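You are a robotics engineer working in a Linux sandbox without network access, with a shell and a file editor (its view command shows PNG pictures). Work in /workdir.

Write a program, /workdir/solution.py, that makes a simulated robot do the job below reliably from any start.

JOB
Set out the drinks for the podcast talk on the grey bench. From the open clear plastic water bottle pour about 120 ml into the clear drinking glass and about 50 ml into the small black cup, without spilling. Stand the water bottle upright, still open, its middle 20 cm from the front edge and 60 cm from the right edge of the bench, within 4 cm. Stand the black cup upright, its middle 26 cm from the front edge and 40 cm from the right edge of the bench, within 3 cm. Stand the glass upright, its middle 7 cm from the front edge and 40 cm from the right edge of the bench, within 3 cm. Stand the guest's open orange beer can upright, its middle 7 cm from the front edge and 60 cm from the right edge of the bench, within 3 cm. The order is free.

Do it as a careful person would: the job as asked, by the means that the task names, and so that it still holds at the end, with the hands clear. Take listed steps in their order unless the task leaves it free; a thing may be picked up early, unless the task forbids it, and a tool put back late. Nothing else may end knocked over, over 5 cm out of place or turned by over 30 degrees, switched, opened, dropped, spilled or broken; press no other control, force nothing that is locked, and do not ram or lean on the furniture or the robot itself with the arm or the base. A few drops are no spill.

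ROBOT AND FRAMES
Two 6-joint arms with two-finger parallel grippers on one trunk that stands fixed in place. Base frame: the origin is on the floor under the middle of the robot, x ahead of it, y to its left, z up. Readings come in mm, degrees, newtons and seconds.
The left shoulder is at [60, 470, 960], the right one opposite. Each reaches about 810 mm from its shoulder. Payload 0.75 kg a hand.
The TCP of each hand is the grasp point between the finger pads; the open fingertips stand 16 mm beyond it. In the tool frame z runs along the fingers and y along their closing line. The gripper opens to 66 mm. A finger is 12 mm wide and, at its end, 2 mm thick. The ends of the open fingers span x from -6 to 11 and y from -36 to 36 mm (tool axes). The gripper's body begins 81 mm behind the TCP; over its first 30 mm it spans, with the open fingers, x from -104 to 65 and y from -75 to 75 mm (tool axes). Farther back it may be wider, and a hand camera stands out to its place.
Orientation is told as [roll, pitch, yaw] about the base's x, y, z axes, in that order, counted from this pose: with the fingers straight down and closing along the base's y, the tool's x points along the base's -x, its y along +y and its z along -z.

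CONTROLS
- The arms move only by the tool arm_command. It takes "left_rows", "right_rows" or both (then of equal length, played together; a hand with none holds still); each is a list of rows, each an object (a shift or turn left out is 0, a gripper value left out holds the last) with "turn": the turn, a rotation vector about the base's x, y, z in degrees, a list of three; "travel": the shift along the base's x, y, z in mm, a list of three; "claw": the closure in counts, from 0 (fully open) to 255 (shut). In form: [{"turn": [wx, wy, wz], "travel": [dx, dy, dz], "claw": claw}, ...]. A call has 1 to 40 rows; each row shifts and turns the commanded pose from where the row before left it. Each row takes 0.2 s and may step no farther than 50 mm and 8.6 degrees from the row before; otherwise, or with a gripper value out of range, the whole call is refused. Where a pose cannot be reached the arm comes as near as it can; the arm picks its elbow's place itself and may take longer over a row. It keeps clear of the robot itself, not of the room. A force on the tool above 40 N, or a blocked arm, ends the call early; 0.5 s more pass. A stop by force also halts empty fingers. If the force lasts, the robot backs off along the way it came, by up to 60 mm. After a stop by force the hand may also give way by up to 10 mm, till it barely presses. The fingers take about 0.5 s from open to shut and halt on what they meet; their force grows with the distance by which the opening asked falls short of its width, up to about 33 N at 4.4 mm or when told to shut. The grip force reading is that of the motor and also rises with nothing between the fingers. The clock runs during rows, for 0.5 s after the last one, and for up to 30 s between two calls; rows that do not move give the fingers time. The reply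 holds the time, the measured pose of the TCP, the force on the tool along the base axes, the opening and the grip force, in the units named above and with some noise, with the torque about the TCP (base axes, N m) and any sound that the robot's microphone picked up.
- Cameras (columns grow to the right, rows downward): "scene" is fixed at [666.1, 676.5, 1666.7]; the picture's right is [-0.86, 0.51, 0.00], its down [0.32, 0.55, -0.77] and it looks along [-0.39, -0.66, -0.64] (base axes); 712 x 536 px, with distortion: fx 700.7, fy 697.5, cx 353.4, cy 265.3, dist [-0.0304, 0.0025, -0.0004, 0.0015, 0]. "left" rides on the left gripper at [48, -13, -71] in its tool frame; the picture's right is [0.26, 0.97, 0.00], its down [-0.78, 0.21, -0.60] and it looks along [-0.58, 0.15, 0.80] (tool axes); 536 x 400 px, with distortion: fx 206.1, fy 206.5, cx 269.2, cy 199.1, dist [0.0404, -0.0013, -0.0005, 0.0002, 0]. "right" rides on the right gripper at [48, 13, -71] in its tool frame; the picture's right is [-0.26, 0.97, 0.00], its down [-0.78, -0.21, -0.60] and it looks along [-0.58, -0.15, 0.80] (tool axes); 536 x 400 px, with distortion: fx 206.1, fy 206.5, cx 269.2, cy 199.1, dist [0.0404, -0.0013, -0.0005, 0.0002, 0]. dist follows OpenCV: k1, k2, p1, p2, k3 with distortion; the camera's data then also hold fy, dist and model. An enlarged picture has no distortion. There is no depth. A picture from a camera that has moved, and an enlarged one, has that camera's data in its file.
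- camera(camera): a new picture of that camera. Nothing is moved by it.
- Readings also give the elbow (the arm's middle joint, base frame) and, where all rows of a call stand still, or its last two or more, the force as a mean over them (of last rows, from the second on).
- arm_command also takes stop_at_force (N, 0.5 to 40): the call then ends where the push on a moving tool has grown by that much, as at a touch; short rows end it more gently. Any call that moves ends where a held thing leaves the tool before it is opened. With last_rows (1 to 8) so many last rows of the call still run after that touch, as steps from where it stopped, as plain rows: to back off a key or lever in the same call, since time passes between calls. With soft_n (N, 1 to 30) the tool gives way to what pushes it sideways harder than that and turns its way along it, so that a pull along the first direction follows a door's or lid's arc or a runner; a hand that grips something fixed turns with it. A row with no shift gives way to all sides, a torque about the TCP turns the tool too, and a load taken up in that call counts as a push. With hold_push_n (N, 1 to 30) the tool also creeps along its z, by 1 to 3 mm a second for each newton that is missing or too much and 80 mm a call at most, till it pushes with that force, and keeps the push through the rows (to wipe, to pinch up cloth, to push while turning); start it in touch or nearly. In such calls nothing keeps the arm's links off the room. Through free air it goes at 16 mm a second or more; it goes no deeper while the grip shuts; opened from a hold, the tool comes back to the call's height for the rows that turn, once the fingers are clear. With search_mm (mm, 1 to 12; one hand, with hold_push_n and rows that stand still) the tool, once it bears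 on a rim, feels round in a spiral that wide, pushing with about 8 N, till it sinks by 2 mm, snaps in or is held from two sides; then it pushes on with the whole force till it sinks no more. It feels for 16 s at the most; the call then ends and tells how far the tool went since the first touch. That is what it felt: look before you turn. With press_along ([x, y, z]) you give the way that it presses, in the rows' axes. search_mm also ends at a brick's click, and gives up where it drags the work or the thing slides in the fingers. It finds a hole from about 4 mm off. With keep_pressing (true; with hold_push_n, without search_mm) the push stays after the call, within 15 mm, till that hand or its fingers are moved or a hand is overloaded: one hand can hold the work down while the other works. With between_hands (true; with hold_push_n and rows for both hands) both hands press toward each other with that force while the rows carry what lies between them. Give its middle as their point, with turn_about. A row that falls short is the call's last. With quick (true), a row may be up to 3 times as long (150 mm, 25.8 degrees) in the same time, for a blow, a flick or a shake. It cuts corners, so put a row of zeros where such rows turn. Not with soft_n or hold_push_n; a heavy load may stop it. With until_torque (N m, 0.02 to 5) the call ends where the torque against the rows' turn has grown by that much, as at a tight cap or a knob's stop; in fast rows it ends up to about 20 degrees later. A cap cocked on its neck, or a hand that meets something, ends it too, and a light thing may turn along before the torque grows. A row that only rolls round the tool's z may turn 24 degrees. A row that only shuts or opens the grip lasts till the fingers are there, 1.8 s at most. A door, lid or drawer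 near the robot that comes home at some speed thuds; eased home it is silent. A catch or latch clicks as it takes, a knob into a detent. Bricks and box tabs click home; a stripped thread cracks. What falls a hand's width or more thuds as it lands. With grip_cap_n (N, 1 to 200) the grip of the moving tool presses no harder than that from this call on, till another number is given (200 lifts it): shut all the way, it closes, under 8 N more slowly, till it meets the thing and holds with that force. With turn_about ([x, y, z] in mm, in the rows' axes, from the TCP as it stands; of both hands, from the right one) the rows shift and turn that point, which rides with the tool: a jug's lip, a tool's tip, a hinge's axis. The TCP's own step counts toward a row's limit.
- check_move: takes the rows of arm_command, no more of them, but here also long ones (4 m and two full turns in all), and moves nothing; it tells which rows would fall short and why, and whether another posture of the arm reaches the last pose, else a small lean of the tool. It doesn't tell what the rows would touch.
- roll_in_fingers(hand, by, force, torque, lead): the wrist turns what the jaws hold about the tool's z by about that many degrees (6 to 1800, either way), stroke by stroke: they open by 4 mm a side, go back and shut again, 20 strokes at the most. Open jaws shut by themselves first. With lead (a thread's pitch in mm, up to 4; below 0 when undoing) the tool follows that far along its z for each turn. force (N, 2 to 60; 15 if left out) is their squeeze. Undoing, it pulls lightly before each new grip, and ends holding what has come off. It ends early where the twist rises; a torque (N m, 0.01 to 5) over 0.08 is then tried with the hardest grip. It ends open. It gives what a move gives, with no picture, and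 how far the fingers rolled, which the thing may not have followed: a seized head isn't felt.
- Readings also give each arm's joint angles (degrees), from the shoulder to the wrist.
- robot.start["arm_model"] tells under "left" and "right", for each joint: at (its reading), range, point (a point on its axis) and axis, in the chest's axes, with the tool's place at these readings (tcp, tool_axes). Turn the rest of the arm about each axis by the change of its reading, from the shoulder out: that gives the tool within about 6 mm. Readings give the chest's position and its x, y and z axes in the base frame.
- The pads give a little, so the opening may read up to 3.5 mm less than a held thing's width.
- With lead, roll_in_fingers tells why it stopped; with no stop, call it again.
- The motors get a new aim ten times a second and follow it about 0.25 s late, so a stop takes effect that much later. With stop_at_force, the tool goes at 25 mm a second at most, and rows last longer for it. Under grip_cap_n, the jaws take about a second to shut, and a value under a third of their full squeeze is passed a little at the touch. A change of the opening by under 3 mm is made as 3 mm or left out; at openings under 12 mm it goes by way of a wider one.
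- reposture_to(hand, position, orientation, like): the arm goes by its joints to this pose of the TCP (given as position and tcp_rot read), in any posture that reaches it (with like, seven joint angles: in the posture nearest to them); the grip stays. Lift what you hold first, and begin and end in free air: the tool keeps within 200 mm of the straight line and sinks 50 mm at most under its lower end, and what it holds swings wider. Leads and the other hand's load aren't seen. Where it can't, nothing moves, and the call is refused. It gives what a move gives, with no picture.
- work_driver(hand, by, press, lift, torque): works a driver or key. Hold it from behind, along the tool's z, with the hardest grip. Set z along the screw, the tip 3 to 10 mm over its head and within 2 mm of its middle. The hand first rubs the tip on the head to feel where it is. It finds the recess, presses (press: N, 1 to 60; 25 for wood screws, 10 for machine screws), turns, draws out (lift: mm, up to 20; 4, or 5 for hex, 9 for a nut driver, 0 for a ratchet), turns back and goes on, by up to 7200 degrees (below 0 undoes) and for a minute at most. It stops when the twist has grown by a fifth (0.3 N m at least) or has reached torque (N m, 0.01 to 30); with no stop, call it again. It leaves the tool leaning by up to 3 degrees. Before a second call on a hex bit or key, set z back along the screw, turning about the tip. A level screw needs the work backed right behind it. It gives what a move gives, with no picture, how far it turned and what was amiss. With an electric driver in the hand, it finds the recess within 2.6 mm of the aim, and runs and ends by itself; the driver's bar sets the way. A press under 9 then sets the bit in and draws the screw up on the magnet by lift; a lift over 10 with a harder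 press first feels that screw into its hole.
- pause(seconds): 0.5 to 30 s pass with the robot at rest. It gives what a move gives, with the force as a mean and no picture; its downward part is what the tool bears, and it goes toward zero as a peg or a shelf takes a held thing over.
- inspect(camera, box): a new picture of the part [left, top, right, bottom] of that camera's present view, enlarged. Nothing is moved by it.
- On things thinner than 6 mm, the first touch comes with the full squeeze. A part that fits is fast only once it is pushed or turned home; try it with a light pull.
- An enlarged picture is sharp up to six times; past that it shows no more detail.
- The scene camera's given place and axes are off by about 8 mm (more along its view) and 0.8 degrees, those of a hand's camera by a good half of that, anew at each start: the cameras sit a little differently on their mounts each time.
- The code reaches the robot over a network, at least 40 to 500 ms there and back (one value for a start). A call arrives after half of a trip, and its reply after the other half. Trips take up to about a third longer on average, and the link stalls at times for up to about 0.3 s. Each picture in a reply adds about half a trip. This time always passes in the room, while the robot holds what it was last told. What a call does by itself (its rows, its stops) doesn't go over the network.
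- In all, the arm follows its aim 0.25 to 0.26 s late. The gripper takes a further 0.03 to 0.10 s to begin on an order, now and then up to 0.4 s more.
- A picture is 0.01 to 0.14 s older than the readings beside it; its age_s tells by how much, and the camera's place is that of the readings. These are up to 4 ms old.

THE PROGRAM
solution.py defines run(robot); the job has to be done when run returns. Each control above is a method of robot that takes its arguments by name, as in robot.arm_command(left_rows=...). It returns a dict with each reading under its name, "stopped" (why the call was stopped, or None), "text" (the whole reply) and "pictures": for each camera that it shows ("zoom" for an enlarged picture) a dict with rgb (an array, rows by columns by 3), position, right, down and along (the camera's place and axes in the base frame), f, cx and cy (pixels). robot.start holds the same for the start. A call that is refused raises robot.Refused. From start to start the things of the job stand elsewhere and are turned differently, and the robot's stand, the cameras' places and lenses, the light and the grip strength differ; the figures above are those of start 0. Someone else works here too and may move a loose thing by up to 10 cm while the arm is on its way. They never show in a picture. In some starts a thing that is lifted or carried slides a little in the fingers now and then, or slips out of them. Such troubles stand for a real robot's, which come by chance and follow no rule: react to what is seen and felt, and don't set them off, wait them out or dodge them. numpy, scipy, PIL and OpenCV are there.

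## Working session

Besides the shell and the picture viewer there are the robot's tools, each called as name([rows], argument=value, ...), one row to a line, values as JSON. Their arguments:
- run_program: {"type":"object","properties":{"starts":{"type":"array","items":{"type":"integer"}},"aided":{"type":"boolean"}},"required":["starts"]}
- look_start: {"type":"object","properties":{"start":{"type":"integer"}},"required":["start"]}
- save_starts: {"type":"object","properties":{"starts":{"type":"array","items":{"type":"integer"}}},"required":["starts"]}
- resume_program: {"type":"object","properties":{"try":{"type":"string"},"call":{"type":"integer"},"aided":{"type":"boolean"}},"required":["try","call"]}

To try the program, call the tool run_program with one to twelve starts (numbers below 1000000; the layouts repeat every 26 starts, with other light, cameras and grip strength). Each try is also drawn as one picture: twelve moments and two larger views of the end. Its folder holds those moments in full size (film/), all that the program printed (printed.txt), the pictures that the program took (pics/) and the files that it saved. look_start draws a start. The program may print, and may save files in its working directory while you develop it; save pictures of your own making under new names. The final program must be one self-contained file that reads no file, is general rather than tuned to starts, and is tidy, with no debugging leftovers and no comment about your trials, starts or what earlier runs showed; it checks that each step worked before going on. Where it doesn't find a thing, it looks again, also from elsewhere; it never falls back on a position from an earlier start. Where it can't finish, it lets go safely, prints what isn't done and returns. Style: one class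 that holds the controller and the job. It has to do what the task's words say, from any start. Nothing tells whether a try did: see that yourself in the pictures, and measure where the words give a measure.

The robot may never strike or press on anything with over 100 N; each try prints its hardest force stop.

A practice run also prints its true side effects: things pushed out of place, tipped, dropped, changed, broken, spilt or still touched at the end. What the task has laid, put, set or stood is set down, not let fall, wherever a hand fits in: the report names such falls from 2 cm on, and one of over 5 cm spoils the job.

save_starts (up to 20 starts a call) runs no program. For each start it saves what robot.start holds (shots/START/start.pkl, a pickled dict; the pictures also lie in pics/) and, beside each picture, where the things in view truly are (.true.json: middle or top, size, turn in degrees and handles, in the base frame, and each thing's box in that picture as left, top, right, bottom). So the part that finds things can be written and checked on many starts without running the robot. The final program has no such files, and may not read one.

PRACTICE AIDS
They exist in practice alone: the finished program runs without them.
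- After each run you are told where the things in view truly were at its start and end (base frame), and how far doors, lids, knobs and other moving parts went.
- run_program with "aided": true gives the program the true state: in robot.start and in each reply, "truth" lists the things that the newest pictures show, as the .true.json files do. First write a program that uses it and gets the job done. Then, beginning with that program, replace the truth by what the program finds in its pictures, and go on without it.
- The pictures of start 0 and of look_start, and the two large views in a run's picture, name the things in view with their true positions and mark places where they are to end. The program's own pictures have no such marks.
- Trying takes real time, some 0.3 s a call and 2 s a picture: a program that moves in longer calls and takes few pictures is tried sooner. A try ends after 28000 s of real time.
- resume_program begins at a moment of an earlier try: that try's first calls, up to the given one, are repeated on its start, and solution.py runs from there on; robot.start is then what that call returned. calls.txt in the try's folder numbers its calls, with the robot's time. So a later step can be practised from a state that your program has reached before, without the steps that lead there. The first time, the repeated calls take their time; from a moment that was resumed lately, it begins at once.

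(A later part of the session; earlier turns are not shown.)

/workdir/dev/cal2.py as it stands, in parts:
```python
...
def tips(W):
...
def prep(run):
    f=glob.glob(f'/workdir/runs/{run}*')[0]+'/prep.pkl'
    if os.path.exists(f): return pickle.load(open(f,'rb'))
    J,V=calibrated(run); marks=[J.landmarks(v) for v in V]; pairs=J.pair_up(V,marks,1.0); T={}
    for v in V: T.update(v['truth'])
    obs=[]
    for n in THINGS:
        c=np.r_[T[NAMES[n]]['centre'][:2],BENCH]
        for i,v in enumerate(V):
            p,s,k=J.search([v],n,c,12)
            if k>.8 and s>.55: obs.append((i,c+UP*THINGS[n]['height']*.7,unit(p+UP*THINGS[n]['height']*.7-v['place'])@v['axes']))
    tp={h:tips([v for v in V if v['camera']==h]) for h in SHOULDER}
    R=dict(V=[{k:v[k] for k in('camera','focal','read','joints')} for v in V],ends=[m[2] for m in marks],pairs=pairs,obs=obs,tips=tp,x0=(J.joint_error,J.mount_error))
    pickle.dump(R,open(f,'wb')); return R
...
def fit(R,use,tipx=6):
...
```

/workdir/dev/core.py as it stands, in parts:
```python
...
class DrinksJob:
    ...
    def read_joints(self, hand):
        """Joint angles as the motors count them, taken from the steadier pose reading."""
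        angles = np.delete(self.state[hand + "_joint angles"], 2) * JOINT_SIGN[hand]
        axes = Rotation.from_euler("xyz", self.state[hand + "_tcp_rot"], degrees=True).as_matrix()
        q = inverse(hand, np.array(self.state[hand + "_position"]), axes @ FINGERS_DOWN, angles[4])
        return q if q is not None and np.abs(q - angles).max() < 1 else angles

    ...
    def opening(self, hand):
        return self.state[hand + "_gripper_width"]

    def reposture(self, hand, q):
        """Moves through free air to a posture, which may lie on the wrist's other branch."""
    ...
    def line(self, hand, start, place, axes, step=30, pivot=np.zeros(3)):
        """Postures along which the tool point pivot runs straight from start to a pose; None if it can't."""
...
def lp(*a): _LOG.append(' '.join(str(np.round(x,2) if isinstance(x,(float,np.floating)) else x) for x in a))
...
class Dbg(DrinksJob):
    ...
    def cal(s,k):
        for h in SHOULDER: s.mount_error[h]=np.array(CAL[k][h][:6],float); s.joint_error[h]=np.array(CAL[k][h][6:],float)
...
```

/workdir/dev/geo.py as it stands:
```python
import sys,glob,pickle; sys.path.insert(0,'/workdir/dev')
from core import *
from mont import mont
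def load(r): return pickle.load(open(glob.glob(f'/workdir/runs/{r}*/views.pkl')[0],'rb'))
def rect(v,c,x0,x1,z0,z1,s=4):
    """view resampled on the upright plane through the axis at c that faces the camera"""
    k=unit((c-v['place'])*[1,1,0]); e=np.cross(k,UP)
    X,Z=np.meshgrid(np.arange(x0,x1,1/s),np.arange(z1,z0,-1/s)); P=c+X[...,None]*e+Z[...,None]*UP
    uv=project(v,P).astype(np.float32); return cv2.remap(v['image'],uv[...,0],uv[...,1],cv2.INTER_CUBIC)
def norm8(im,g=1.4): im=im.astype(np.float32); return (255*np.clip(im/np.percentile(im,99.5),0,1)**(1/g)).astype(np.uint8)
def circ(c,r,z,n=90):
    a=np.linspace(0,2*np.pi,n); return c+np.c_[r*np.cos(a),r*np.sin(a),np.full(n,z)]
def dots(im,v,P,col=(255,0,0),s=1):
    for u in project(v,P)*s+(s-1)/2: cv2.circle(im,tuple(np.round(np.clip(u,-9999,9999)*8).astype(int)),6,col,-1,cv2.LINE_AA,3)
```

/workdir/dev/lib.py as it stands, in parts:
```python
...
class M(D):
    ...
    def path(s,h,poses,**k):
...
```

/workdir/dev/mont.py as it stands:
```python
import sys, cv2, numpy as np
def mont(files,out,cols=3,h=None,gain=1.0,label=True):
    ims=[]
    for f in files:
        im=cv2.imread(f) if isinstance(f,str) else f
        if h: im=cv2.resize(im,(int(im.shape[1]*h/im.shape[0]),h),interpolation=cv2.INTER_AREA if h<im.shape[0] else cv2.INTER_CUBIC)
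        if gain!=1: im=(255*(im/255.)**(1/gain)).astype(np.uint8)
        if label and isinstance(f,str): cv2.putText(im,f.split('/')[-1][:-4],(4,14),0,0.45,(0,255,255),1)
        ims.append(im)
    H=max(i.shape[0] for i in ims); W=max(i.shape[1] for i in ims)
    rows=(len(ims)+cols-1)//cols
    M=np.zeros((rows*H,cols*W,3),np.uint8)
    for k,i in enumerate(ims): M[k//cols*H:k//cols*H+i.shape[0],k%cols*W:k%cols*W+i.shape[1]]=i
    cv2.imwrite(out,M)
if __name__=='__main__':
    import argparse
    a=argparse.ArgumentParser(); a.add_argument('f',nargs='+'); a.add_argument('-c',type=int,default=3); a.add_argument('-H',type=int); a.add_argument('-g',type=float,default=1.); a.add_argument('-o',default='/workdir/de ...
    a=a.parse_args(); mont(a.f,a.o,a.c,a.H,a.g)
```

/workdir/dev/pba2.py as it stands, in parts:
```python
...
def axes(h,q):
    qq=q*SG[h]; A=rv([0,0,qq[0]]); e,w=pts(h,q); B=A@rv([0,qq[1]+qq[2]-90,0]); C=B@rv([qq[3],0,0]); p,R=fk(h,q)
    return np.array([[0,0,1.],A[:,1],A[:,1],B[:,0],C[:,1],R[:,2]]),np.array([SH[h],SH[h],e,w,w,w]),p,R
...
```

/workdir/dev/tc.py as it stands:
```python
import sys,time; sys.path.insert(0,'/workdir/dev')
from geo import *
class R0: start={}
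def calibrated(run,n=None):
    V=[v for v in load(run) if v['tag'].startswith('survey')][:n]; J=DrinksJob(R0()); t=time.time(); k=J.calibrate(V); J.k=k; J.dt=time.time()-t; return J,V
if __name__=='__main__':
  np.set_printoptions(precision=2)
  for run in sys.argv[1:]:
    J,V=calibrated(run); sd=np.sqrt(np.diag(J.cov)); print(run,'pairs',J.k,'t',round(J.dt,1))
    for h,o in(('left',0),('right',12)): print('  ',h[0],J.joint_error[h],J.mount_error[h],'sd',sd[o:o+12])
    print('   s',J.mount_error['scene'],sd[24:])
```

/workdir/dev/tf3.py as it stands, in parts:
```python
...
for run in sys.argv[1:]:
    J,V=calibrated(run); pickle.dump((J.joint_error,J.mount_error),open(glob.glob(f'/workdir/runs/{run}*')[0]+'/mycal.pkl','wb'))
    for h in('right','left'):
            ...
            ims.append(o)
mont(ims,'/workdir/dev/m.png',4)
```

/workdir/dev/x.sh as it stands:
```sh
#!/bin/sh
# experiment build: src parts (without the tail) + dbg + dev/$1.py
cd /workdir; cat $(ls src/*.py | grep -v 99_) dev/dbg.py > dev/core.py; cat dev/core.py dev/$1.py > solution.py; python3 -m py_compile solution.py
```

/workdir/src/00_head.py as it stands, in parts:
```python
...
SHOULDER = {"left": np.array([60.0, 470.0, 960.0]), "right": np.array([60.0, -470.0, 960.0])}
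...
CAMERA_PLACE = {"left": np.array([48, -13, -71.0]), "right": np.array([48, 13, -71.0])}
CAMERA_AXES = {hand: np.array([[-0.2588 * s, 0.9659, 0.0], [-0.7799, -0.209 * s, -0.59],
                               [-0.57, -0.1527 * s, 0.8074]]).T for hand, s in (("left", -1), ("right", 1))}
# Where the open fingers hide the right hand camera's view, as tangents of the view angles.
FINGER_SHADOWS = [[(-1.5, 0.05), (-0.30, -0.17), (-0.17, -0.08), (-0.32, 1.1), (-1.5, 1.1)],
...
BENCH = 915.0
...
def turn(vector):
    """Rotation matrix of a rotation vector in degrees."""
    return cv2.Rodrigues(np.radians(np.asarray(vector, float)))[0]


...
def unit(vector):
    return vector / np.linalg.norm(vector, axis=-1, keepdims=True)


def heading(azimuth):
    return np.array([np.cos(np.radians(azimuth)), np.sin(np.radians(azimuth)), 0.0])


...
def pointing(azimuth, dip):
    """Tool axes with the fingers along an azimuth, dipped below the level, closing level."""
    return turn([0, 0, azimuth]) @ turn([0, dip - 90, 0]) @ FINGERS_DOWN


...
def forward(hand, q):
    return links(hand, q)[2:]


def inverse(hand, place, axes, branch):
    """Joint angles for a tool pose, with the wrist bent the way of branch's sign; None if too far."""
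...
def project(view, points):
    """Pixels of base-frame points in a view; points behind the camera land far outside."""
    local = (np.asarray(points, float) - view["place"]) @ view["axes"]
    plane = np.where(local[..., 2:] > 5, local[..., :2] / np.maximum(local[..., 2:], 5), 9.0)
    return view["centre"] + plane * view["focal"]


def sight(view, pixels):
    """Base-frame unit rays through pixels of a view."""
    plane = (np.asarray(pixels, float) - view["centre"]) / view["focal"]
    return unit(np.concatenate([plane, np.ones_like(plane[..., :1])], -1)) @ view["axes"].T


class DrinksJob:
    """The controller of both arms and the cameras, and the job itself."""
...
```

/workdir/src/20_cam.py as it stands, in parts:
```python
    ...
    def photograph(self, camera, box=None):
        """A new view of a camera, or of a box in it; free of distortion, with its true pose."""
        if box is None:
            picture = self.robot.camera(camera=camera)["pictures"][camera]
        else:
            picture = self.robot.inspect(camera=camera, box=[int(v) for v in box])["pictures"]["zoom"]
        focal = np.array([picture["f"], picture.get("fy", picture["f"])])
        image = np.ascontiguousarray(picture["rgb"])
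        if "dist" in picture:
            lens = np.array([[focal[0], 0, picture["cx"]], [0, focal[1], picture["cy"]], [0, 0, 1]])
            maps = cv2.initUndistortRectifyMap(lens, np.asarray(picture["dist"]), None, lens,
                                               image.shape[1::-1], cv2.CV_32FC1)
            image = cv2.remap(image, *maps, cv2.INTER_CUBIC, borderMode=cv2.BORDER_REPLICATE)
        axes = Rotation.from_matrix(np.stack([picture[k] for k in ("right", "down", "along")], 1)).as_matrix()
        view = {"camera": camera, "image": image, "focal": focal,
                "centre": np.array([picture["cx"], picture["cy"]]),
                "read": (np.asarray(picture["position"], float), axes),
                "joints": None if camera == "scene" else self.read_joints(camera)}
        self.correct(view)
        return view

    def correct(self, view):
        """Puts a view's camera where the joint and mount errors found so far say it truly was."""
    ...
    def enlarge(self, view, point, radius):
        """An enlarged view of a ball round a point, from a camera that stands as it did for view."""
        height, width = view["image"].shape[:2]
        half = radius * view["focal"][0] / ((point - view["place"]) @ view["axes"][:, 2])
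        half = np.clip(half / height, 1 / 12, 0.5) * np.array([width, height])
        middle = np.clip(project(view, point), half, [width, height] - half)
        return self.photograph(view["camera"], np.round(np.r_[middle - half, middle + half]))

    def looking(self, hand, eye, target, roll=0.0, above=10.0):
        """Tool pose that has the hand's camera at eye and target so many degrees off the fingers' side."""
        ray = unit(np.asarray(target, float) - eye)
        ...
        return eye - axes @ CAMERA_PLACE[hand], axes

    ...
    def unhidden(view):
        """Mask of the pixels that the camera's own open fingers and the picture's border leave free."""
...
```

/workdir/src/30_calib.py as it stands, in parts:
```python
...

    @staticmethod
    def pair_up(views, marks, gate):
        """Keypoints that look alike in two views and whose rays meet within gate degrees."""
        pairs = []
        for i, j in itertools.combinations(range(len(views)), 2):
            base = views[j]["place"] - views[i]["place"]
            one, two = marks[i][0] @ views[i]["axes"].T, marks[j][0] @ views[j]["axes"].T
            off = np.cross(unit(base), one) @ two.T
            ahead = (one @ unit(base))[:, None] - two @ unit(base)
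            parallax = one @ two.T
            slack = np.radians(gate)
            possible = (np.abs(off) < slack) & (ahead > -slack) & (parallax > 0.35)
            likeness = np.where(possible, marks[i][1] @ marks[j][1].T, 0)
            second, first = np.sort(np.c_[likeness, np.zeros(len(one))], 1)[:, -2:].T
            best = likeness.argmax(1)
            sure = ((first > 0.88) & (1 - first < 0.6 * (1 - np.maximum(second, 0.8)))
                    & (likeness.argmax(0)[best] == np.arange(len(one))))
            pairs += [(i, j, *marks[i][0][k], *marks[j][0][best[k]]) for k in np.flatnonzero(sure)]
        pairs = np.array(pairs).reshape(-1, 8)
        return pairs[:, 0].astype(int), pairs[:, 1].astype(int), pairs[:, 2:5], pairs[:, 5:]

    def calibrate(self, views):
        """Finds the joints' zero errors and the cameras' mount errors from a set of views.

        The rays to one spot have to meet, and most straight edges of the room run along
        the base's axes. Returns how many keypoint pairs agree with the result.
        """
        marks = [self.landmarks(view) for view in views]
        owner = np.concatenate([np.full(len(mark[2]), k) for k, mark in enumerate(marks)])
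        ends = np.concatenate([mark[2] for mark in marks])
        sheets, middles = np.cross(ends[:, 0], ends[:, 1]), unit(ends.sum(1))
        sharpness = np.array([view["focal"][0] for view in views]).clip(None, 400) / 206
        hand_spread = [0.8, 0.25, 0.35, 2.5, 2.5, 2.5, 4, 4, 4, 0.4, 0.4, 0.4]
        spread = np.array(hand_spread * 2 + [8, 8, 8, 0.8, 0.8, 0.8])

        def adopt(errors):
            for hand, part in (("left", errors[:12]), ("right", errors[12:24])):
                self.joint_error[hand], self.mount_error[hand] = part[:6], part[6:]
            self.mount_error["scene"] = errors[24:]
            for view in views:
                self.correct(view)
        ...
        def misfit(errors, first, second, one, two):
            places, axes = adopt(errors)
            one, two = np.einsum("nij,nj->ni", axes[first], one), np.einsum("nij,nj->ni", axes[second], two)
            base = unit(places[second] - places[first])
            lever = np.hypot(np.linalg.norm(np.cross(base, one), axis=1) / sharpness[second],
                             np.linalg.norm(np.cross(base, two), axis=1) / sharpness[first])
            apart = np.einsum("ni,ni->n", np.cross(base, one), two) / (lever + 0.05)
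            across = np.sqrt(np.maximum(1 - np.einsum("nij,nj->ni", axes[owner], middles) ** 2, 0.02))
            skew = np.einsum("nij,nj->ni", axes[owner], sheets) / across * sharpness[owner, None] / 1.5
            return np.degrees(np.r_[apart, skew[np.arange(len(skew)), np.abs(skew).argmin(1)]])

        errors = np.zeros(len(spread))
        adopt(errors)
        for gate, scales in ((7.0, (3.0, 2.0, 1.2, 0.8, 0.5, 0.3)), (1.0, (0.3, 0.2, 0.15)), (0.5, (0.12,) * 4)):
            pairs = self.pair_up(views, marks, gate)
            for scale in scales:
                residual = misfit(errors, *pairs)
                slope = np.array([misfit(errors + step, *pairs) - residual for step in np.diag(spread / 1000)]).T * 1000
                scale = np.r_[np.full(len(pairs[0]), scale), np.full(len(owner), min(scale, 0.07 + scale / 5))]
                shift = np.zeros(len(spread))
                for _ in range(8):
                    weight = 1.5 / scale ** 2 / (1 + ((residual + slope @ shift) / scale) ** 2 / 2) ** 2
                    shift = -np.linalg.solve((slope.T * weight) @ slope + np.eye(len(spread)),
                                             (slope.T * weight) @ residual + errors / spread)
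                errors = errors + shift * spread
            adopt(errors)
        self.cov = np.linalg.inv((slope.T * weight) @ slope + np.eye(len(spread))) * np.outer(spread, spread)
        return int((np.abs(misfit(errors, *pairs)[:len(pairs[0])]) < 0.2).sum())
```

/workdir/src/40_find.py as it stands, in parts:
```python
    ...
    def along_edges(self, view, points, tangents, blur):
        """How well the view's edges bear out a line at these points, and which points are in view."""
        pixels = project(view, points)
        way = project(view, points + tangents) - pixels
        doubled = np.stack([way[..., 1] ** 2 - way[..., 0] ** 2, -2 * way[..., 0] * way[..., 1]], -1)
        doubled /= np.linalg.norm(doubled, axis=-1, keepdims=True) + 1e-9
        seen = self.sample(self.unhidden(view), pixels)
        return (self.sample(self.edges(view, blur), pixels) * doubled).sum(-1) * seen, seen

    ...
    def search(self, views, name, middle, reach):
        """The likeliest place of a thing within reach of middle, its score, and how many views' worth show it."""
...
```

```bash
cd /workdir; cat > dev/t.py <<'E'
import sys; sys.path.insert(0,'/workdir/dev')
from cal2 import *
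for run in ['019_start104','019_start111','019_start117','019_start119']:
    R=prep(run); print(run)
    for tx,u in [(9,'tip'),(11,'tip'),(13,'tip'),(10,'tip+sag'),(10,'tip+base+tilt'),(10,'tip+base+tilt+sag+back+gain!')]:
        x,N,a,b,t,err=fit(R,u,tx); print('  %-4s %6.0f %6.0f'%(tx,a,b),*['%s %s'%(h[0],np.median(e,0)) for h,e in err.items()],x[6:12],x[N+6:N+12],u)
        if '!' in u:
            for m in (x[:N],x[N:2*N]): print('      ',m[:6].round(1),'sag',m[12:17].round(1),'base',m[17:22].round(1),'back',m[22:28].round(2).tolist(),'gain',(m[28:]*100).round(1))
E
python3 dev/t.py
```

```text
019_start104
  9      1998   1134 l [-2.   2.5] r [-0.5 -4.1] s [-2.6  1.8] [-6.1  0.2  5.  -0.  -0.4 -0. ] [ 3.8 -3.5  3.4 -0.2 -0.   0.1] tip
  11     2043   1146 l [-1.3  4.6] r [-1.2 -3. ] s [-1.6  3.7] [-3.9  0.3  5.4  0.  -0.6 -0. ] [ 6.  -3.6  3.7 -0.2 -0.3  0.1] tip
  13     2140   1158 l [0.7 4.3] r [-0.2 -1.9] s [-1.1  2.9] [-1.7  0.2  5.8 -0.  -0.9 -0. ] [ 8.3 -3.5  4.  -0.2 -0.5  0.1] tip
  10     1970   1136 l [-2.   4.9] r [-1.8 -4.8] s [-1.7  5. ] [-5.1  0.2  5.4 -0.  -0.5 -0.1] [ 4.9 -3.6  3.7 -0.3 -0.2  0.1] tip+sag
  10     2003   1130 l [-0.8  0.3] r [-0.5  0.4] s [1.3 3. ] [-5.1  0.3  5.2  0.  -0.5 -0. ] [ 5.  -3.6  3.6 -0.3 -0.2  0.1] tip+base+tilt
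  10     1898   1120 l [2.1 4.3] r [ 4.5 -0.9] s [1.1 4.3] [-5.5 -0.2  5.3 -0.2 -0.3 -0.1] [ 4.6 -3.7  3.6 -0.3  0.   0.1] tip+base+tilt+sag+back+gain!
       [-0.8  0.3  0.2  4.8  0.3  1.4] sag [-1.4  1.8  5.7 -3.   0.6] base [-3.5 -0.7 -0.3 -0.3 -0.1] back [-0.06, -0.18, -0.39, -0.05, -0.21, 0.1] gain [ 0.8 -0.4  1.  -0.7 -0.   0. ]
       [ 1.1  0.2  0.2 -4.2 -0.4  1. ] sag [-0.1 -0.   2.6 -0.1  0.4] base [ 2.4  0.3  1.8 -0.2 -0.1] back [-0.04, 0.18, 0.1, -0.06, 0.01, 0.07] gain [ 0.5 -0.1  0.8 -0.3  0.2 -0.1]
019_start111
  9      2275   1140 l [-0.4 -1.9] r [-4.6 -3.3] s [-0.2 -3.6] [-4.6  3.6 -0.3  0.2 -0.4  0.2] [-2.5 -1.8 -4.2 -0.4  0.2 -0.2] tip
  11     2352   1155 l [-0.9 -1.2] r [-6.2 -2.3] s [-0.6 -2.9] [-2.5  3.6  0.1  0.2 -0.6  0.2] [-0.2 -1.8 -4.  -0.4 -0.1 -0.2] tip
  13     2467   1172 l [-1.  -0.2] r [-8.9 -1. ] s [-1.2 -2.2] [-0.3  3.6  0.4  0.1 -0.8  0.2] [ 2.2 -1.8 -3.8 -0.4 -0.3 -0.2] tip
  10     2279   1138 l [-0.5 -1.5] r [-3.7 -2.8] s [ 0.3 -2.6] [-3.6  3.6 -0.1  0.2 -0.5  0.2] [-1.5 -1.9 -4.  -0.5  0.1 -0.2] tip+sag
  10     2237   1123 l [-2.5 -2.9] r [-1.9 -3.2] s [-2.3 -3.2] [-3.7  3.5 -0.1  0.1 -0.4  0.2] [-1.3 -1.9 -4.1 -0.5  0.  -0.2] tip+base+tilt
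  10     2172   1119 l [-1.9 -0.7] r [-0.4 -7.1] s [-0.1 -1.6] [-3.7  3.6 -0.1  0.2 -0.4  0.2] [-1.5 -2.  -4.1 -0.5  0.1 -0.2] tip+base+tilt+sag+back+gain!
       [ 0.3  0.2  0.1 -0.5 -0.   3.3] sag [-0.8  1.7  1.6 -0.8  0.2] base [-5.4  0.3 -1.8 -0.5 -0. ] back [0.03, -0.05, -0.04, 0.06, 0.01, -0.0] gain [ 0.2 -0.1  0.6 -0.6 -0.1 -0. ]
       [ 0.8 -0.2 -0.3 -2.6  2.   2.7] sag [-1.6 -0.4  2.  -0.8  1.1] base [ 6.9 -2.6 -0.2 -0.1 -0.2] back [-0.03, -0.14, -0.19, 0.03, 0.02, -0.07] gain [ 0.   0.1  1.4 -0.4  0.3 -0. ]
019_start117
  9      1793   1263 l [3.7 0.3] r [ 3.1 -0.7] s [2.9 2.7] [ 0.8  1.2  6.9 -0.6 -0.4 -0.3] [-3.8  1.3  8.  -0.  -0.2 -0.2] tip
  11     1868   1275 l [2.6 1.8] r [ 0. -1.] s [1.7 3.3] [ 3.   1.2  7.3 -0.6 -0.7 -0.3] [-1.5  1.3  8.2 -0.  -0.5 -0.2] tip
  13     1954   1297 l [-0.6  2.4] r [-4.  -0.1] s [-1.7  4.5] [ 5.4  1.2  7.5 -0.6 -1.  -0.3] [ 0.8  1.1  8.3 -0.1 -0.7 -0.2] tip
  10     1768   1258 l [2.6 2.6] r [ 1.4 -1.7] s [0.9 2.3] [ 1.8  1.2  7.2 -0.6 -0.5 -0.3] [-2.7  1.3  8.2 -0.  -0.4 -0.2] tip+sag
  10     1803   1260 l [2.1 5.1] r [ 2.  -2.2] s [0.7 0.6] [ 1.9  1.2  7.1 -0.6 -0.6 -0.3] [-2.7  1.3  8.1  0.  -0.3 -0.2] tip+base+tilt
  10     1708   1254 l [-0.6  3.3] r [-0.2 -0.9] s [-1.6  2.4] [ 1.7  1.4  7.  -0.5 -0.4 -0.3] [-2.8  1.2  8.1 -0.1 -0.3 -0.2] tip+base+tilt+sag+back+gain!
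       [ 0.9 -0.1  0.1 -0.2  0.5 -2.6] sag [ 1.2 -0.3 -1.  -0.9  0.1] base [ 2.7 -3.2 -1.5 -0.2  0. ] back [0.02, -0.07, -0.03, -0.04, -0.0, -0.12] gain [ 1.6  1.8  0.1 -0.3 -0.2  0.1]
       [ 0.5 -0.1  0.  -1.9 -0.4 -0.7] sag [ 0.1  0.1  1.3  0.4 -1.1] base [-1.5  3.7 -1.1  0.   0. ] back [-0.03, -0.17, -0.09, -0.09, -0.0, -0.2] gain [ 0.8 -0.1 -0.2  0.1 -0.2  0.1]
019_start119
  9      2299   1324 l [-3.  -5.7] r [-4.9 -5.1] s [-0.9 -4.9] [-4.   1.1 10.1  0.4 -0.2  0.1] [ 1.7  0.1  2.3 -0.1 -0.9  0.3] tip
  11     2377   1332 l [-4.4 -3.4] r [-5.2 -7.6] s [-0.2 -5.5] [-1.9  1.2 10.5  0.4 -0.5  0.1] [ 3.8  0.1  2.3 -0.1 -1.   0.2] tip
  13     2498   1331 l [-5.  -1.6] r [-5.6 -9.8] s [-3.1 -4.5] [ 0.3  1.2 10.7  0.4 -0.7  0.1] [ 6.   0.   2.4 -0.2 -1.1  0.2] tip
  10     2321   1311 l [-3.3 -1.6] r [-4.2 -3.6] s [-2.1 -3.1] [-3.   1.1 10.4  0.4 -0.4  0.1] [ 2.7  0.   2.5 -0.2 -0.9  0.2] tip+sag
  10     2268   1278 l [-1.5  0.6] r [-1.1 -0.6] s [0.4 0.6] [-3.   1.1 10.4  0.4 -0.3  0.1] [ 3.   0.1  2.4 -0.1 -1.1  0.2] tip+base+tilt
  10     2247   1271 l [-2.1  6.3] r [-0.5 -0.1] s [0.2 1.6] [-3.3  1.3 10.3  0.5 -0.1  0.1] [ 2.7 -0.3  2.3 -0.3 -0.9  0.2] tip+base+tilt+sag+back+gain!
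       [ 0.2 -0.2 -0.1  1.9 -0.3 -2.1] sag [-0.  -1.1  2.8 -0.7  0.1] base [-4.3 -1.1 -1.7 -0.3 -0.5] back [-0.0, 0.03, 0.08, -0.0, 0.1, -0.04] gain [ 1.5  1.1  0.3 -0.5 -0.1  0.1]
       [ 0.8 -0.   0.  -2.8  1.9  0.4] sag [-0.2  0.1  2.1  0.8 -0.5] base [ 5.1  0.8  1.4 -0.4  0.1] back [-0.0, -0.08, -0.03, 0.01, 0.05, 0.05] gain [ 0.1  0.8  1.2 -0.2 -0.  -0. ]
```

```bash
cd /workdir; python3 - <<'E'
s=open('src/30_calib.py').read()
s=s.replace('''    def calibrate(self, views):
''','''    @staticmethod
    def fingertips(hand, views):
        """Rays, in the camera's axes, to the corners of the two open fingertips."""
        views = [view for view in views if view["camera"] == hand]
        backlit = np.percentile([view["image"].mean(2) for view in views], 80, 0).astype(np.float32)
        in_tool = dict(views[0], place=CAMERA_PLACE[hand], axes=CAMERA_AXES[hand])
        across, along = np.meshgrid(*[np.arange(-18, 18, 0.125)] * 2)
        corners = []
        for tip in FINGERTIPS:
            ray = unit(tip - CAMERA_PLACE[hand])
            sideways = unit(np.cross(ray, [1.0, 0, 0]))
            pixels = project(in_tool, tip + across[..., None] * sideways + along[..., None] * np.cross(sideways, ray))
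            patch = cv2.remap(backlit, pixels.astype(np.float32), None, cv2.INTER_CUBIC)
            dark = (patch < np.percentile(patch, [4, 70]).mean()).astype(np.uint8)
            _, parts, sizes, _ = cv2.connectedComponentsWithStats(dark)
            jut = np.where(parts == 1 + sizes[1:, cv2.CC_STAT_AREA].argmax(), along - np.sign(tip[1]) * across, -np.inf)
            corners.append(pixels.reshape(-1, 2)[jut.argmax()])
        return sight(dict(in_tool, axes=np.eye(3)), corners)

    def calibrate(self, views):
''')
s=s.replace('''        The rays to one spot have to meet, and most straight edges of the room run along
        the base's axes. Returns how many keypoint pairs agree with the result.
''','''        The rays to one spot have to meet, most straight edges of the room run along the base's
        axes, and the fingertips are where the hand has them. Returns how many keypoint pairs agree.
''')
s=s.replace('''        hand_spread = [''','''        tips = {hand: self.fingertips(hand, views) for hand in SHOULDER}
        hand_spread = [''')
s=s.replace('''            return np.degrees(np.r_[apart, skew[np.arange(len(skew)), np.abs(skew).argmin(1)]])
''','''            astray = []
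            for hand in SHOULDER:
                view = next(view for view in views if view["camera"] == hand)
                tcp, tool = forward(hand, view["joints"] + self.joint_error[hand])
                astray += [*(unit(tcp + FINGERTIPS @ tool.T - view["place"]) @ view["axes"] - tips[hand]).ravel()]
            return np.degrees(np.r_[apart, skew[np.arange(len(skew)), np.abs(skew).argmin(1)], astray])
''')
s=s.replace('''                scale = np.r_[np.full(len(pairs[0]), scale), np.full(len(owner), min(scale, 0.07 + scale / 5))]
''','''                scale = np.repeat([scale, min(scale, 0.07 + scale / 5), 0.06], [len(pairs[0]), len(owner), 12])
''')
s=s.replace('''                    shift = -np.linalg''','''                    weight[-12:] = scale[-12:] ** -2
                    shift = -np.linalg''')
s=s.replace('''        self.cov = np.linalg.inv((slope.T * weight) @ slope + np.eye(len(spread))) * np.outer(spread, spread)
''','')
open('src/30_calib.py','w').write(s)
s=open('src/00_head.py').read()
s=s.replace('''# Where the open fingers hide''','''FINGERTIPS = np.array([[8.0, -33.0, 15.0], [8.0, 33.0, 15.0]])
# Where the open fingers hide''')
open('src/00_head.py','w').write(s)
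s=open('dev/tc.py').read(); s=s[:s.index("if __name__")]; open('dev/tc.py','w').write(s)
E
sh dev/x.sh e12
cat > dev/t.py <<'E'
import sys; sys.path.insert(0,'/workdir/dev')
from tc import *
ims=[]
for run in ['019_start104','019_start111','019_start117','019_start119']:
    J,V=calibrated(run); print(J.k,J.dt,J.mount_error); pickle.dump((J.joint_error,J.mount_error),open(glob.glob(f'/workdir/runs/{run}*')[0]+'/mycal.pkl','wb'))
    if run[-2:]!='11': continue
    for h in('right','left'):
        W=[v for v in V if v['camera']==h]; im=norm8(np.percentile([v['image'] for v in W],70,0),2); v=W[0]; im=cv2.resize(im,None,fx=1.6,fy=1.6)
        p,R=forward(h,v['joints']+J.joint_error[h])
        for s in(-1,1):
            F=np.array([[-3,0,16],[9,0,16],[-12,0,-30],[-12,0,-60],[16,25,-20],[16,42,-60],[12,0,-60]])+[0,33,0]
            for k,u in enumerate(project(v,p+(F*[1,s,1])@R.T)*1.6): cv2.circle(im,tuple(u.astype(int)),3,(255,0,0),-1); cv2.putText(im,str(k),tuple(u.astype(int)),0,.6,(255,0,0))
        ims.append(im[...,::-1])
mont(ims,'/workdir/dev/m.png',2)
E
python3 dev/t.py
```

```text
1008 3.455454111099243 {'left': array([-7.4,  0.1,  4. , -0. , -0.2, -0.1]), 'right': array([ 2.8, -3.6,  2.2, -0.3,  0.1,  0. ]), 'scene': array([ 0.9,  3.1, -1.4,  0.6,  0.2, -0.4])}
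1156 3.4068260192871094 {'left': array([-5.8,  3.5, -1.2,  0.2, -0.3,  0.2]), 'right': array([-3.8, -1.6, -5.3, -0.4,  0.3,  0. ]), 'scene': array([-4.8,  4.1,  6.1,  0.5,  0. ,  0.3])}
882 3.13905930519104 {'left': array([-0.5,  1.3,  5.8, -0.5, -0.3, -0.3]), 'right': array([-5. ,  1.3,  6.9, -0. , -0.1, -0.3]), 'scene': array([ 0.3, -4. , 13.5,  0.3, -0.3,  0.2])}
1069 3.6767921447753906 {'left': array([-5.1,  1.2,  9.1,  0.4, -0.1,  0.2]), 'right': array([ 0.8,  0. ,  1.1, -0.1, -0.8,  0.2]), 'scene': array([-4.4, -0.8, -1.3,  0.1,  0.6,  0.1])}
```

View /workdir/dev/m.png

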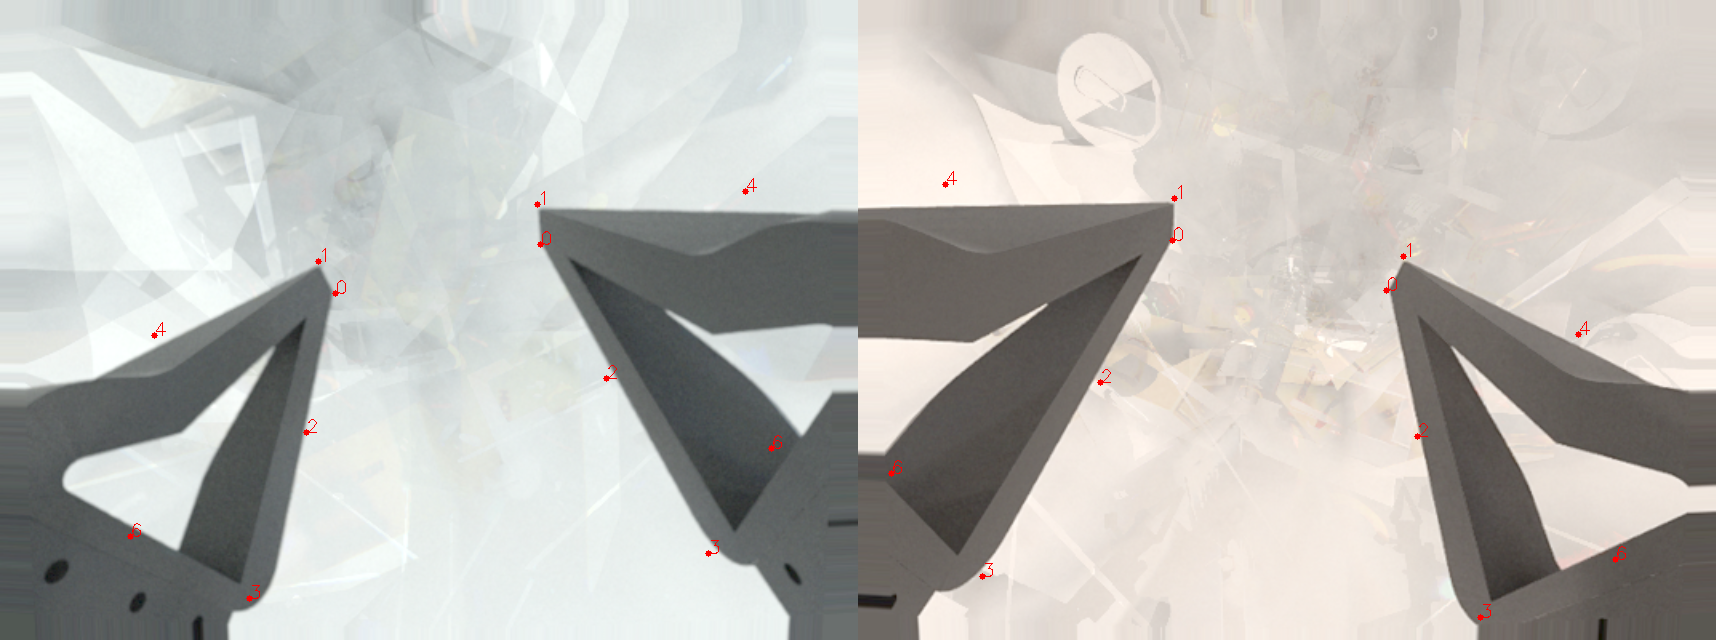

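```bash
cd /workdir; cat > dev/e13.py <<'E'
def body(d):
    d.cal(10); P=np.array([420,-80,1230.])
    q=inverse('left',*d.looking('left',np.array([330,230,1230.]),P-[70,0,0],-90,20),1); lp(q); d.reposture('left',q)
    for az,roll in((30,0),(30,90),(30,-90)):
        R=turn(heading(az)*roll)@pointing(az,35); d.reposture('right',inverse('right',P,R,1)); d.tag='hand'; v=d.photograph('left'); d.enlarge(v,P-R[:,2]*110,160); v=d.photograph('scene'); d.enlarge(v,P-R[:,2]*110,160)
E
sh dev/x.sh e13
```

```text
(no output)
```

run_program(starts=[10], aided=true)

```text
start 10: the program ran to its end; ended at 16 s after 16 calls; force stops 0; side effects: none; picture: runs/020_start10/film.png
truly, at the start (base frame, mm): water bottle middle [552.0, 12.0, 1021.0], turned 144.0 degrees; glass middle [598.0, -145.0, 961.0], turned 144.0 degrees; mixing cup middle [410.0, -163.0, 940.0], turned -173.0 degrees; open beer can middle [364.0, 99.0, 972.0], turned 64.0 degrees; face towel middle [521.0, -426.0, 918.0], its own corners [[366.0, -267.0, 918.0], [363.0, -570.0, 921.0], [667.0, -578.0, 918.0], [669.0, -276.0, 918.0]], 100% lying open; green spray bottle trigger middle [678.0, 524.0, 1105.0], turned to -0.0 degrees (shut 0.0, open 20.0); green spray bottle middle [647.0, 513.0, 1032.0], turned -160.0 degrees; hair dryer middle [667.0, 318.0, 942.0], turned -90.0 degrees
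truly, at the end (base frame, mm): water bottle middle [552.0, 12.0, 1021.0], turned 144.0 degrees; glass middle [598.0, -145.0, 961.0], turned 144.0 degrees; mixing cup middle [410.0, -163.0, 940.0], turned -173.0 degrees; open beer can middle [364.0, 99.0, 972.0], turned 64.0 degrees; lid middle [550.0, 130.0, 921.0], turned -90.0 degrees; UV steriliser door middle [741.0, 15.0, 1046.0], turned to -0.0 degrees (shut 0.0, open 88.0); hair dryer middle [667.0, 318.0, 942.0], turned -90.0 degrees; hair dryer switch middle [662.0, 278.0, 968.0], slid to 0.0 (shut 0.0, open 12.0); UV steriliser power key middle [748.0, -105.0, 943.0], slid to -0.0 (shut 0.0, open 2.0)
truly, parts that move: green spray bottle trigger turns from 0 (shut) to 20 (open) degrees: -0 at the start, -0 to -0 on the way, -0 at the end; hair dryer switch slides from 0 (shut) to 12 (open) mm: 0 at the start, 0 to 0 on the way, 0 at the end; UV steriliser door turns from 0 (shut) to 88 (open) degrees: -0 at the start, -0 to -0 on the way, -0 at the end; UV steriliser power key slides from 0 (shut) to 2 (open) mm: -0 at the start, -0 to -0 on the way, -0 at the end
```

```bash
cd /workdir; cat > dev/t.py <<'E'
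import sys; sys.path.insert(0,'/workdir/dev')
from geo import *
V=load('020'); ims=[]
for v in V:
    if v['box'] is None: continue
    p,R=v['tool']['right']; k=R.T@unit(p-R[:,2]*110-v['place']); ax=0 if abs(k[1])>abs(k[0]) else 1
    Z,X=np.meshgrid(np.arange(-260,40,.5),np.arange(-120,120,.5)); P=p+Z[...,None]*R[:,2]+X[...,None]*R[:,ax]
    im=norm8(cv2.remap(v['image'],project(v,P).astype(np.float32),None,cv2.INTER_CUBIC),2.2)[...,::-1].copy()
    for z in range(-250,40,50): cv2.line(im,((z+260)*2,0),((z+260)*2,480),(0,200,255),1); cv2.putText(im,str(z),((z+260)*2,12),0,.4,(0,0,255))
    for x in range(-100,120,50): cv2.line(im,(0,(x+120)*2),(600,(x+120)*2),(0,200,255),1); cv2.putText(im,'xy'[ax]+str(x),(0,(x+120)*2),0,.4,(0,0,255))
    cv2.putText(im,str(k.round(2)),(300,470),0,.5,(0,0,255)); ims.append(im)
mont(ims,'/workdir/dev/m.png',3)
E
python3 dev/t.py
```

```text
(no output)
```

View /workdir/dev/m.png

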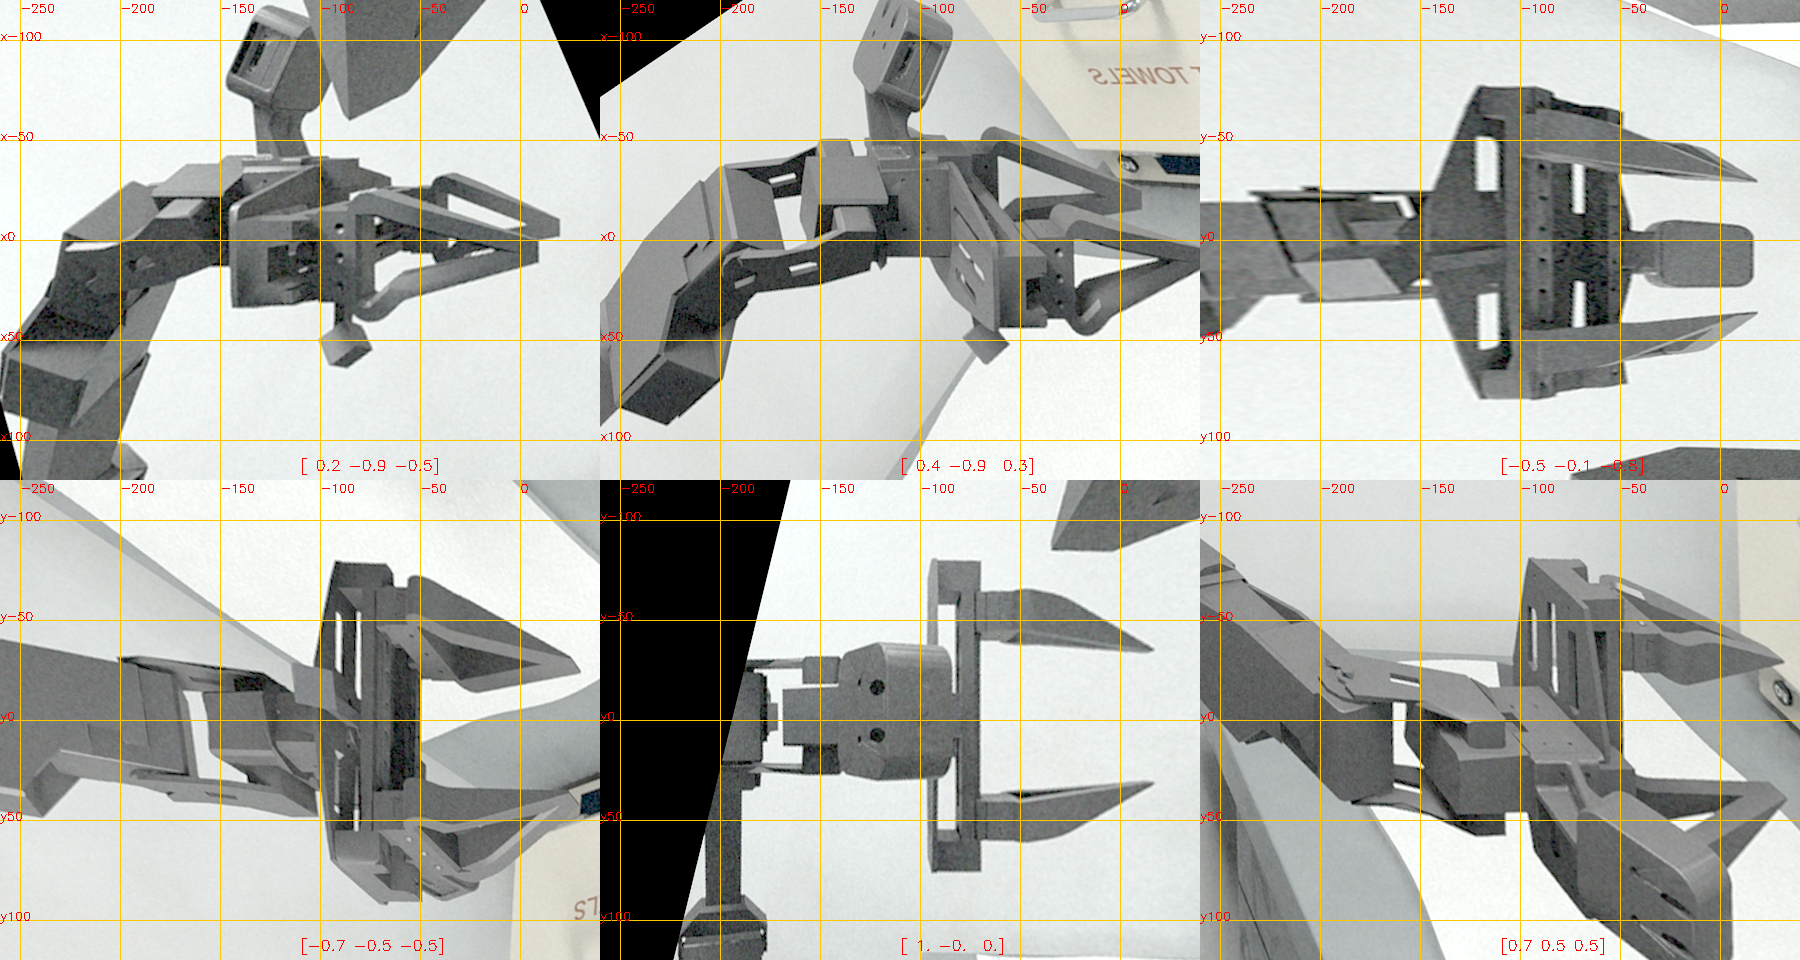

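```bash
cd /workdir
python3 - <<'E'
import re
s=open('src/00_head.py').read()
a=s.index('# Where the open fingers hide'); b=s.index('UP = ')
s=s[:a]+'''# The hand in its tool frame. A finger's y counts outward from its pad; balls are (x, y, z, radius).
FINGER_CORNERS = np.array([[-4, 0, 16], [9, 0, 16], [-13, 0, -62], [-13, 30, -62], [14, 25, -20], [16, 42, -60.0]])
FINGER_BALLS = np.array([[3, 1, 10, 6], [2, 5, -10, 10], [0, 11, -30, 17], [-12, 14, -55, 16], [12, 14, -55, 16.0]])
HAND_BALLS = np.array([[x, y, -96, 20] for x in (-10, 10) for y in (-58, -29, 0, 29, 58)]
                      + [[50, -10, -78, 17], [50, 10, -78, 17], [-55, 0, -120, 22], [-85, 0, -115, 30],
                         [0, 0, -135, 36], [0, 0, -170, 36], [0, 0, -200, 38.0]])
'''+s[b:]
open('src/00_head.py','w').write(s)
s=open('src/20_cam.py').read()
a=s.index('    @staticmethod\n    def unhidden'); b=s.index('    @staticmethod\n    def brightness')
s=s[:a]+'''    def unhidden(self, view, margin=1.5):
        """Mask of the pixels that the picture's border and the camera's own fingers leave free."""
        mask = np.zeros(view["image"].shape[:2], np.uint8)
        mask[6:-6, 6:-6] = 1
        hand = view["camera"]
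        if hand != "scene":
            tcp, tool = forward(hand, view["joints"] + self.joint_error[hand])
            for side in (-1, 1):
                corners = (FINGER_CORNERS + [0, view["opening"] / 2, 0]) * [1, side, 1]
                corners = corners[:, None] + margin * np.array([[1, 1, 0], [1, -1, 0], [-1, 1, 0], [-1, -1, 0]])
                outline = project(view, tcp + corners.reshape(-1, 3) @ tool.T).astype(np.int32)
                cv2.fillConvexPoly(mask, cv2.convexHull(outline), 0)
        return mask

'''+s[b:]
s=s.replace('''                "read": (np.asarray(picture["position"], float), axes),
                "joints": None if camera == "scene" else self.read_joints(camera)}
''','''                "read": (np.asarray(picture["position"], float), axes)}
        if camera != "scene":
            view.update(joints=self.read_joints(camera), opening=self.opening(camera))
''')
open('src/20_cam.py','w').write(s)
s=open('src/30_calib.py').read()
s=s.replace('self.unhidden(view)','self.unhidden(view, 9)')
open('src/30_calib.py','w').write(s)
s=open('dev/geo.py').read()
s=s.replace("def load(r): return pickle.load(open(glob.glob(f'/workdir/runs/{r}*/views.pkl')[0],'rb'))","""def load(r):
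    V=pickle.load(open(glob.glob(f'/workdir/runs/{r}*/views.pkl')[0],'rb'))
    for v in V: v.setdefault('opening',v['width'].get(v['camera']))
    return V""")
open('dev/geo.py','w').write(s)
E
cat >> dev/tc.py <<'E'
def cached(run):
    f=glob.glob(f'/workdir/runs/{run}*')[0]; V=load(run); J=DrinksJob(R0())
    if os.path.exists(f+'/mycal.pkl'):
        J.joint_error,J.mount_error=pickle.load(open(f+'/mycal.pkl','rb'))
        for v in V: J.correct(v)
    else: c=pickle.load(open(f+'/cal.pkl','rb')); J.joint_error,J.mount_error=c['je'],c['me']
    return J,V
import os
E
sh dev/x.sh e12
cat > dev/t.py <<'E'
import sys; sys.path.insert(0,'/workdir/dev')
from tc import *
for run in ['019_start104','019_start111','019_start117','019_start119']:
    J,V=cached(run); T={}
    for v in V: T.update(v['truth'])
    F,R=np.array(T['face towel']['centre'][:2])-[231,174]; print(run,F,R)
    def prof(P,t):
        m,s=np.sum([[a.mean(1) for a in J.along_edges(v,P,t,1.0)] for v in V],0); return m,s
    def top(xs,m,s):
        pk=[k for k in range(len(xs)) if m[k]==m[max(0,k-8):k+9].max()]; pk.sort(key=lambda k:-m[k]); print('   ',*['%d: %.2f/%.1f'%(xs[k],m[k],s[k]) for k in pk[:5]],sep='  ')
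    xs=np.arange(150,450.); ys=np.linspace(-500,300,80); P=np.stack(np.broadcast_arrays(xs[:,None],ys,BENCH),-1); top(xs,*prof(P,[0,1,0]))
    ys=np.arange(-900,-450.); 
    for x1 in (70,400):
        xs=F+np.linspace(5,x1,40); P=np.stack(np.broadcast_arrays(xs,ys[:,None],BENCH),-1); top(ys,*prof(P,[1,0,0]))
E
python3 dev/t.py
```

```text
019_start104 290.0 -600.0
     289: 4.50/5.2  210: 1.53/3.7  371: 1.53/8.7  232: 1.10/3.9  256: 0.49/4.3
     -601: 2.92/7.4  -522: 1.08/7.4  -629: 0.68/7.0  -642: 0.66/6.7  -723: 0.37/6.0
     -586: 6.51/8.5  -600: 6.35/8.3  -645: 0.94/7.2  -663: 0.87/7.0  -543: 0.09/8.4
019_start111 340.0 -650.0
     339: 6.48/8.0  421: 2.07/10.2  317: 1.36/7.2  212: 1.28/3.7  201: 1.20/3.6
     -652: 7.41/8.0  -573: 2.29/9.0  -763: 1.53/8.0  -516: 1.50/9.3  -693: 1.39/8.0
     -640: 5.40/6.7  -652: 5.11/6.6  -719: 0.94/6.2  -764: 0.93/6.0  -699: 0.88/6.3
019_start117 240.0 -650.0
     243: 3.52/3.8  217: 1.89/3.3  328: 0.74/6.9  198: 0.48/3.1  263: 0.22/4.1
     -649: 3.97/4.7  -668: 2.10/4.8  -569: 0.98/4.5  -801: 0.88/4.7  -887: 0.78/5.2
     -649: 6.57/6.7  -746: 1.28/6.4  -790: 1.12/6.4  -724: 1.12/6.4  -535: 0.61/8.3
019_start119 289.0 -750.0
     286: 4.71/5.1  230: 2.23/3.9  268: 1.18/4.7  210: 1.13/3.6  187: 0.66/3.5
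     -756: 5.64/7.5  -774: 4.02/6.5  -555: 1.72/7.2  -524: 0.88/7.2  -490: 0.73/7.4
     -756: 5.37/6.5  -451: 2.89/8.7  -872: 0.99/6.0  -594: 0.36/8.6  -562: 0.13/8.7
```

```bash
cd /workdir; cat dev/truth.py | head -30; python3 - <<'E'
import json,glob
seen={}
for s in range(26):
    T={}
    for f in glob.glob(f'shots/{s}/*/*.true.json')+glob.glob(f'shots/{s}/*.true.json'):
        d=json.load(open(f)); d=d if isinstance(d,list) else d.get('things') or list(d.values())[0]
        for t in d: T[t['name']]=t
    if 'face towel' not in T: continue
    o=[T['face towel']['centre'][0]-231,T['face towel']['centre'][1]-174]
    for n,t in T.items():
        if n not in seen: seen[n]=1; print(s,n,[t['centre'][0]-o[0],t['centre'][1]-o[1],t['centre'][2]-915],t.get('size'),t.get('yaw'))
E
```

```text
import json, numpy as np
def truth(s):
    T={}
    for c in ['scene','left','right']:
        for t in json.load(open(f'/workdir/shots/{s}/pics/000_{c}.true.json'))['things']: T[t['name']]=t
    return T
def offset(T):
    o=None
    if 'face towel' in T: o=np.array(T['face towel']['centre'][:2])-[521,-426]
    elif 'hair dryer' in T: o=np.array(T['hair dryer']['centre'][:2])-[667,318]
    elif 'green spray bottle' in T: o=np.array(T['green spray bottle']['centre'][:2])-[647,513]
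    if o is None: return np.array([np.nan,np.nan])
    return np.round(o/50)*50
if __name__=='__main__':
  import pickle
  SL=np.array([60,470]);SR=np.array([60,-470])
  for s in range(26):
    T=truth(s); o=np.nan_to_num(offset(T),nan=1); d=pickle.load(open(f'/workdir/shots/{s}/start.pkl','rb'))
    out=f'{s:2d} o{o.astype(int)} '
    for n,k,g in [('water bottle','B',(490,0)),('glass','G',(360,-200)),('mixing cup','C',(550,-200)),('open beer can','K',(360,0))]:
        if n in T:
            p=np.array(T[n]['centre'][:2]); g=g+o
            out+=f"{k}({p[0]-o[0]:.0f},{p[1]-o[1]:.0f}) R{np.linalg.norm(p-SR):.0f}/{np.linalg.norm(g-SR):.0f} "+(f"L{np.linalg.norm(p-SL):.0f}/{np.linalg.norm(g-SL):.0f} " if k in 'BK' else '')
    print(out,'cam',np.round(d['pictures']['scene']['position']).astype(int))
0 water bottle [282.0, 653.0, 106.0] [64.0, 64.0, 213.0] 87.0
0 glass [218.0, 500.0, 46.0] [80.0, 78.0, 92.0] 32.0
0 mixing cup [96.0, 578.0, 25.0] [64.0, 62.0, 50.0] -100.0
0 open beer can [45.0, 879.0, 57.0] [66.0, 64.0, 115.0] -174.0
0 face towel [231.0, 174.0, 3.0] None None
0 green spray bottle [357.0, 1113.0, 117.0] [86.0, 70.0, 234.0] -160.0
0 hair dryer [377.0, 918.0, 27.0] [170.0, 195.0, 80.0] -90.0
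2 green spray bottle trigger [388.0, 1124.0, 190.0] None None
2 foam windscreen [360.0, 1395.0, 211.0] [58.0, 56.0, 50.0] -90.0
2 cutting comb [375.0, 1250.0, 2.0] [190.0, 30.0, 4.0] 0.0
2 desk microphone [360.0, 1395.0, 107.0] [110.0, 110.0, 215.0] -90.0
2 neck brush [460.0, 1175.0, 65.0] [60.0, 58.0, 130.0] -90.0Traceback (most recent call last):
  File "<stdin>", line 11, in <module>
KeyError: 'centre'
```

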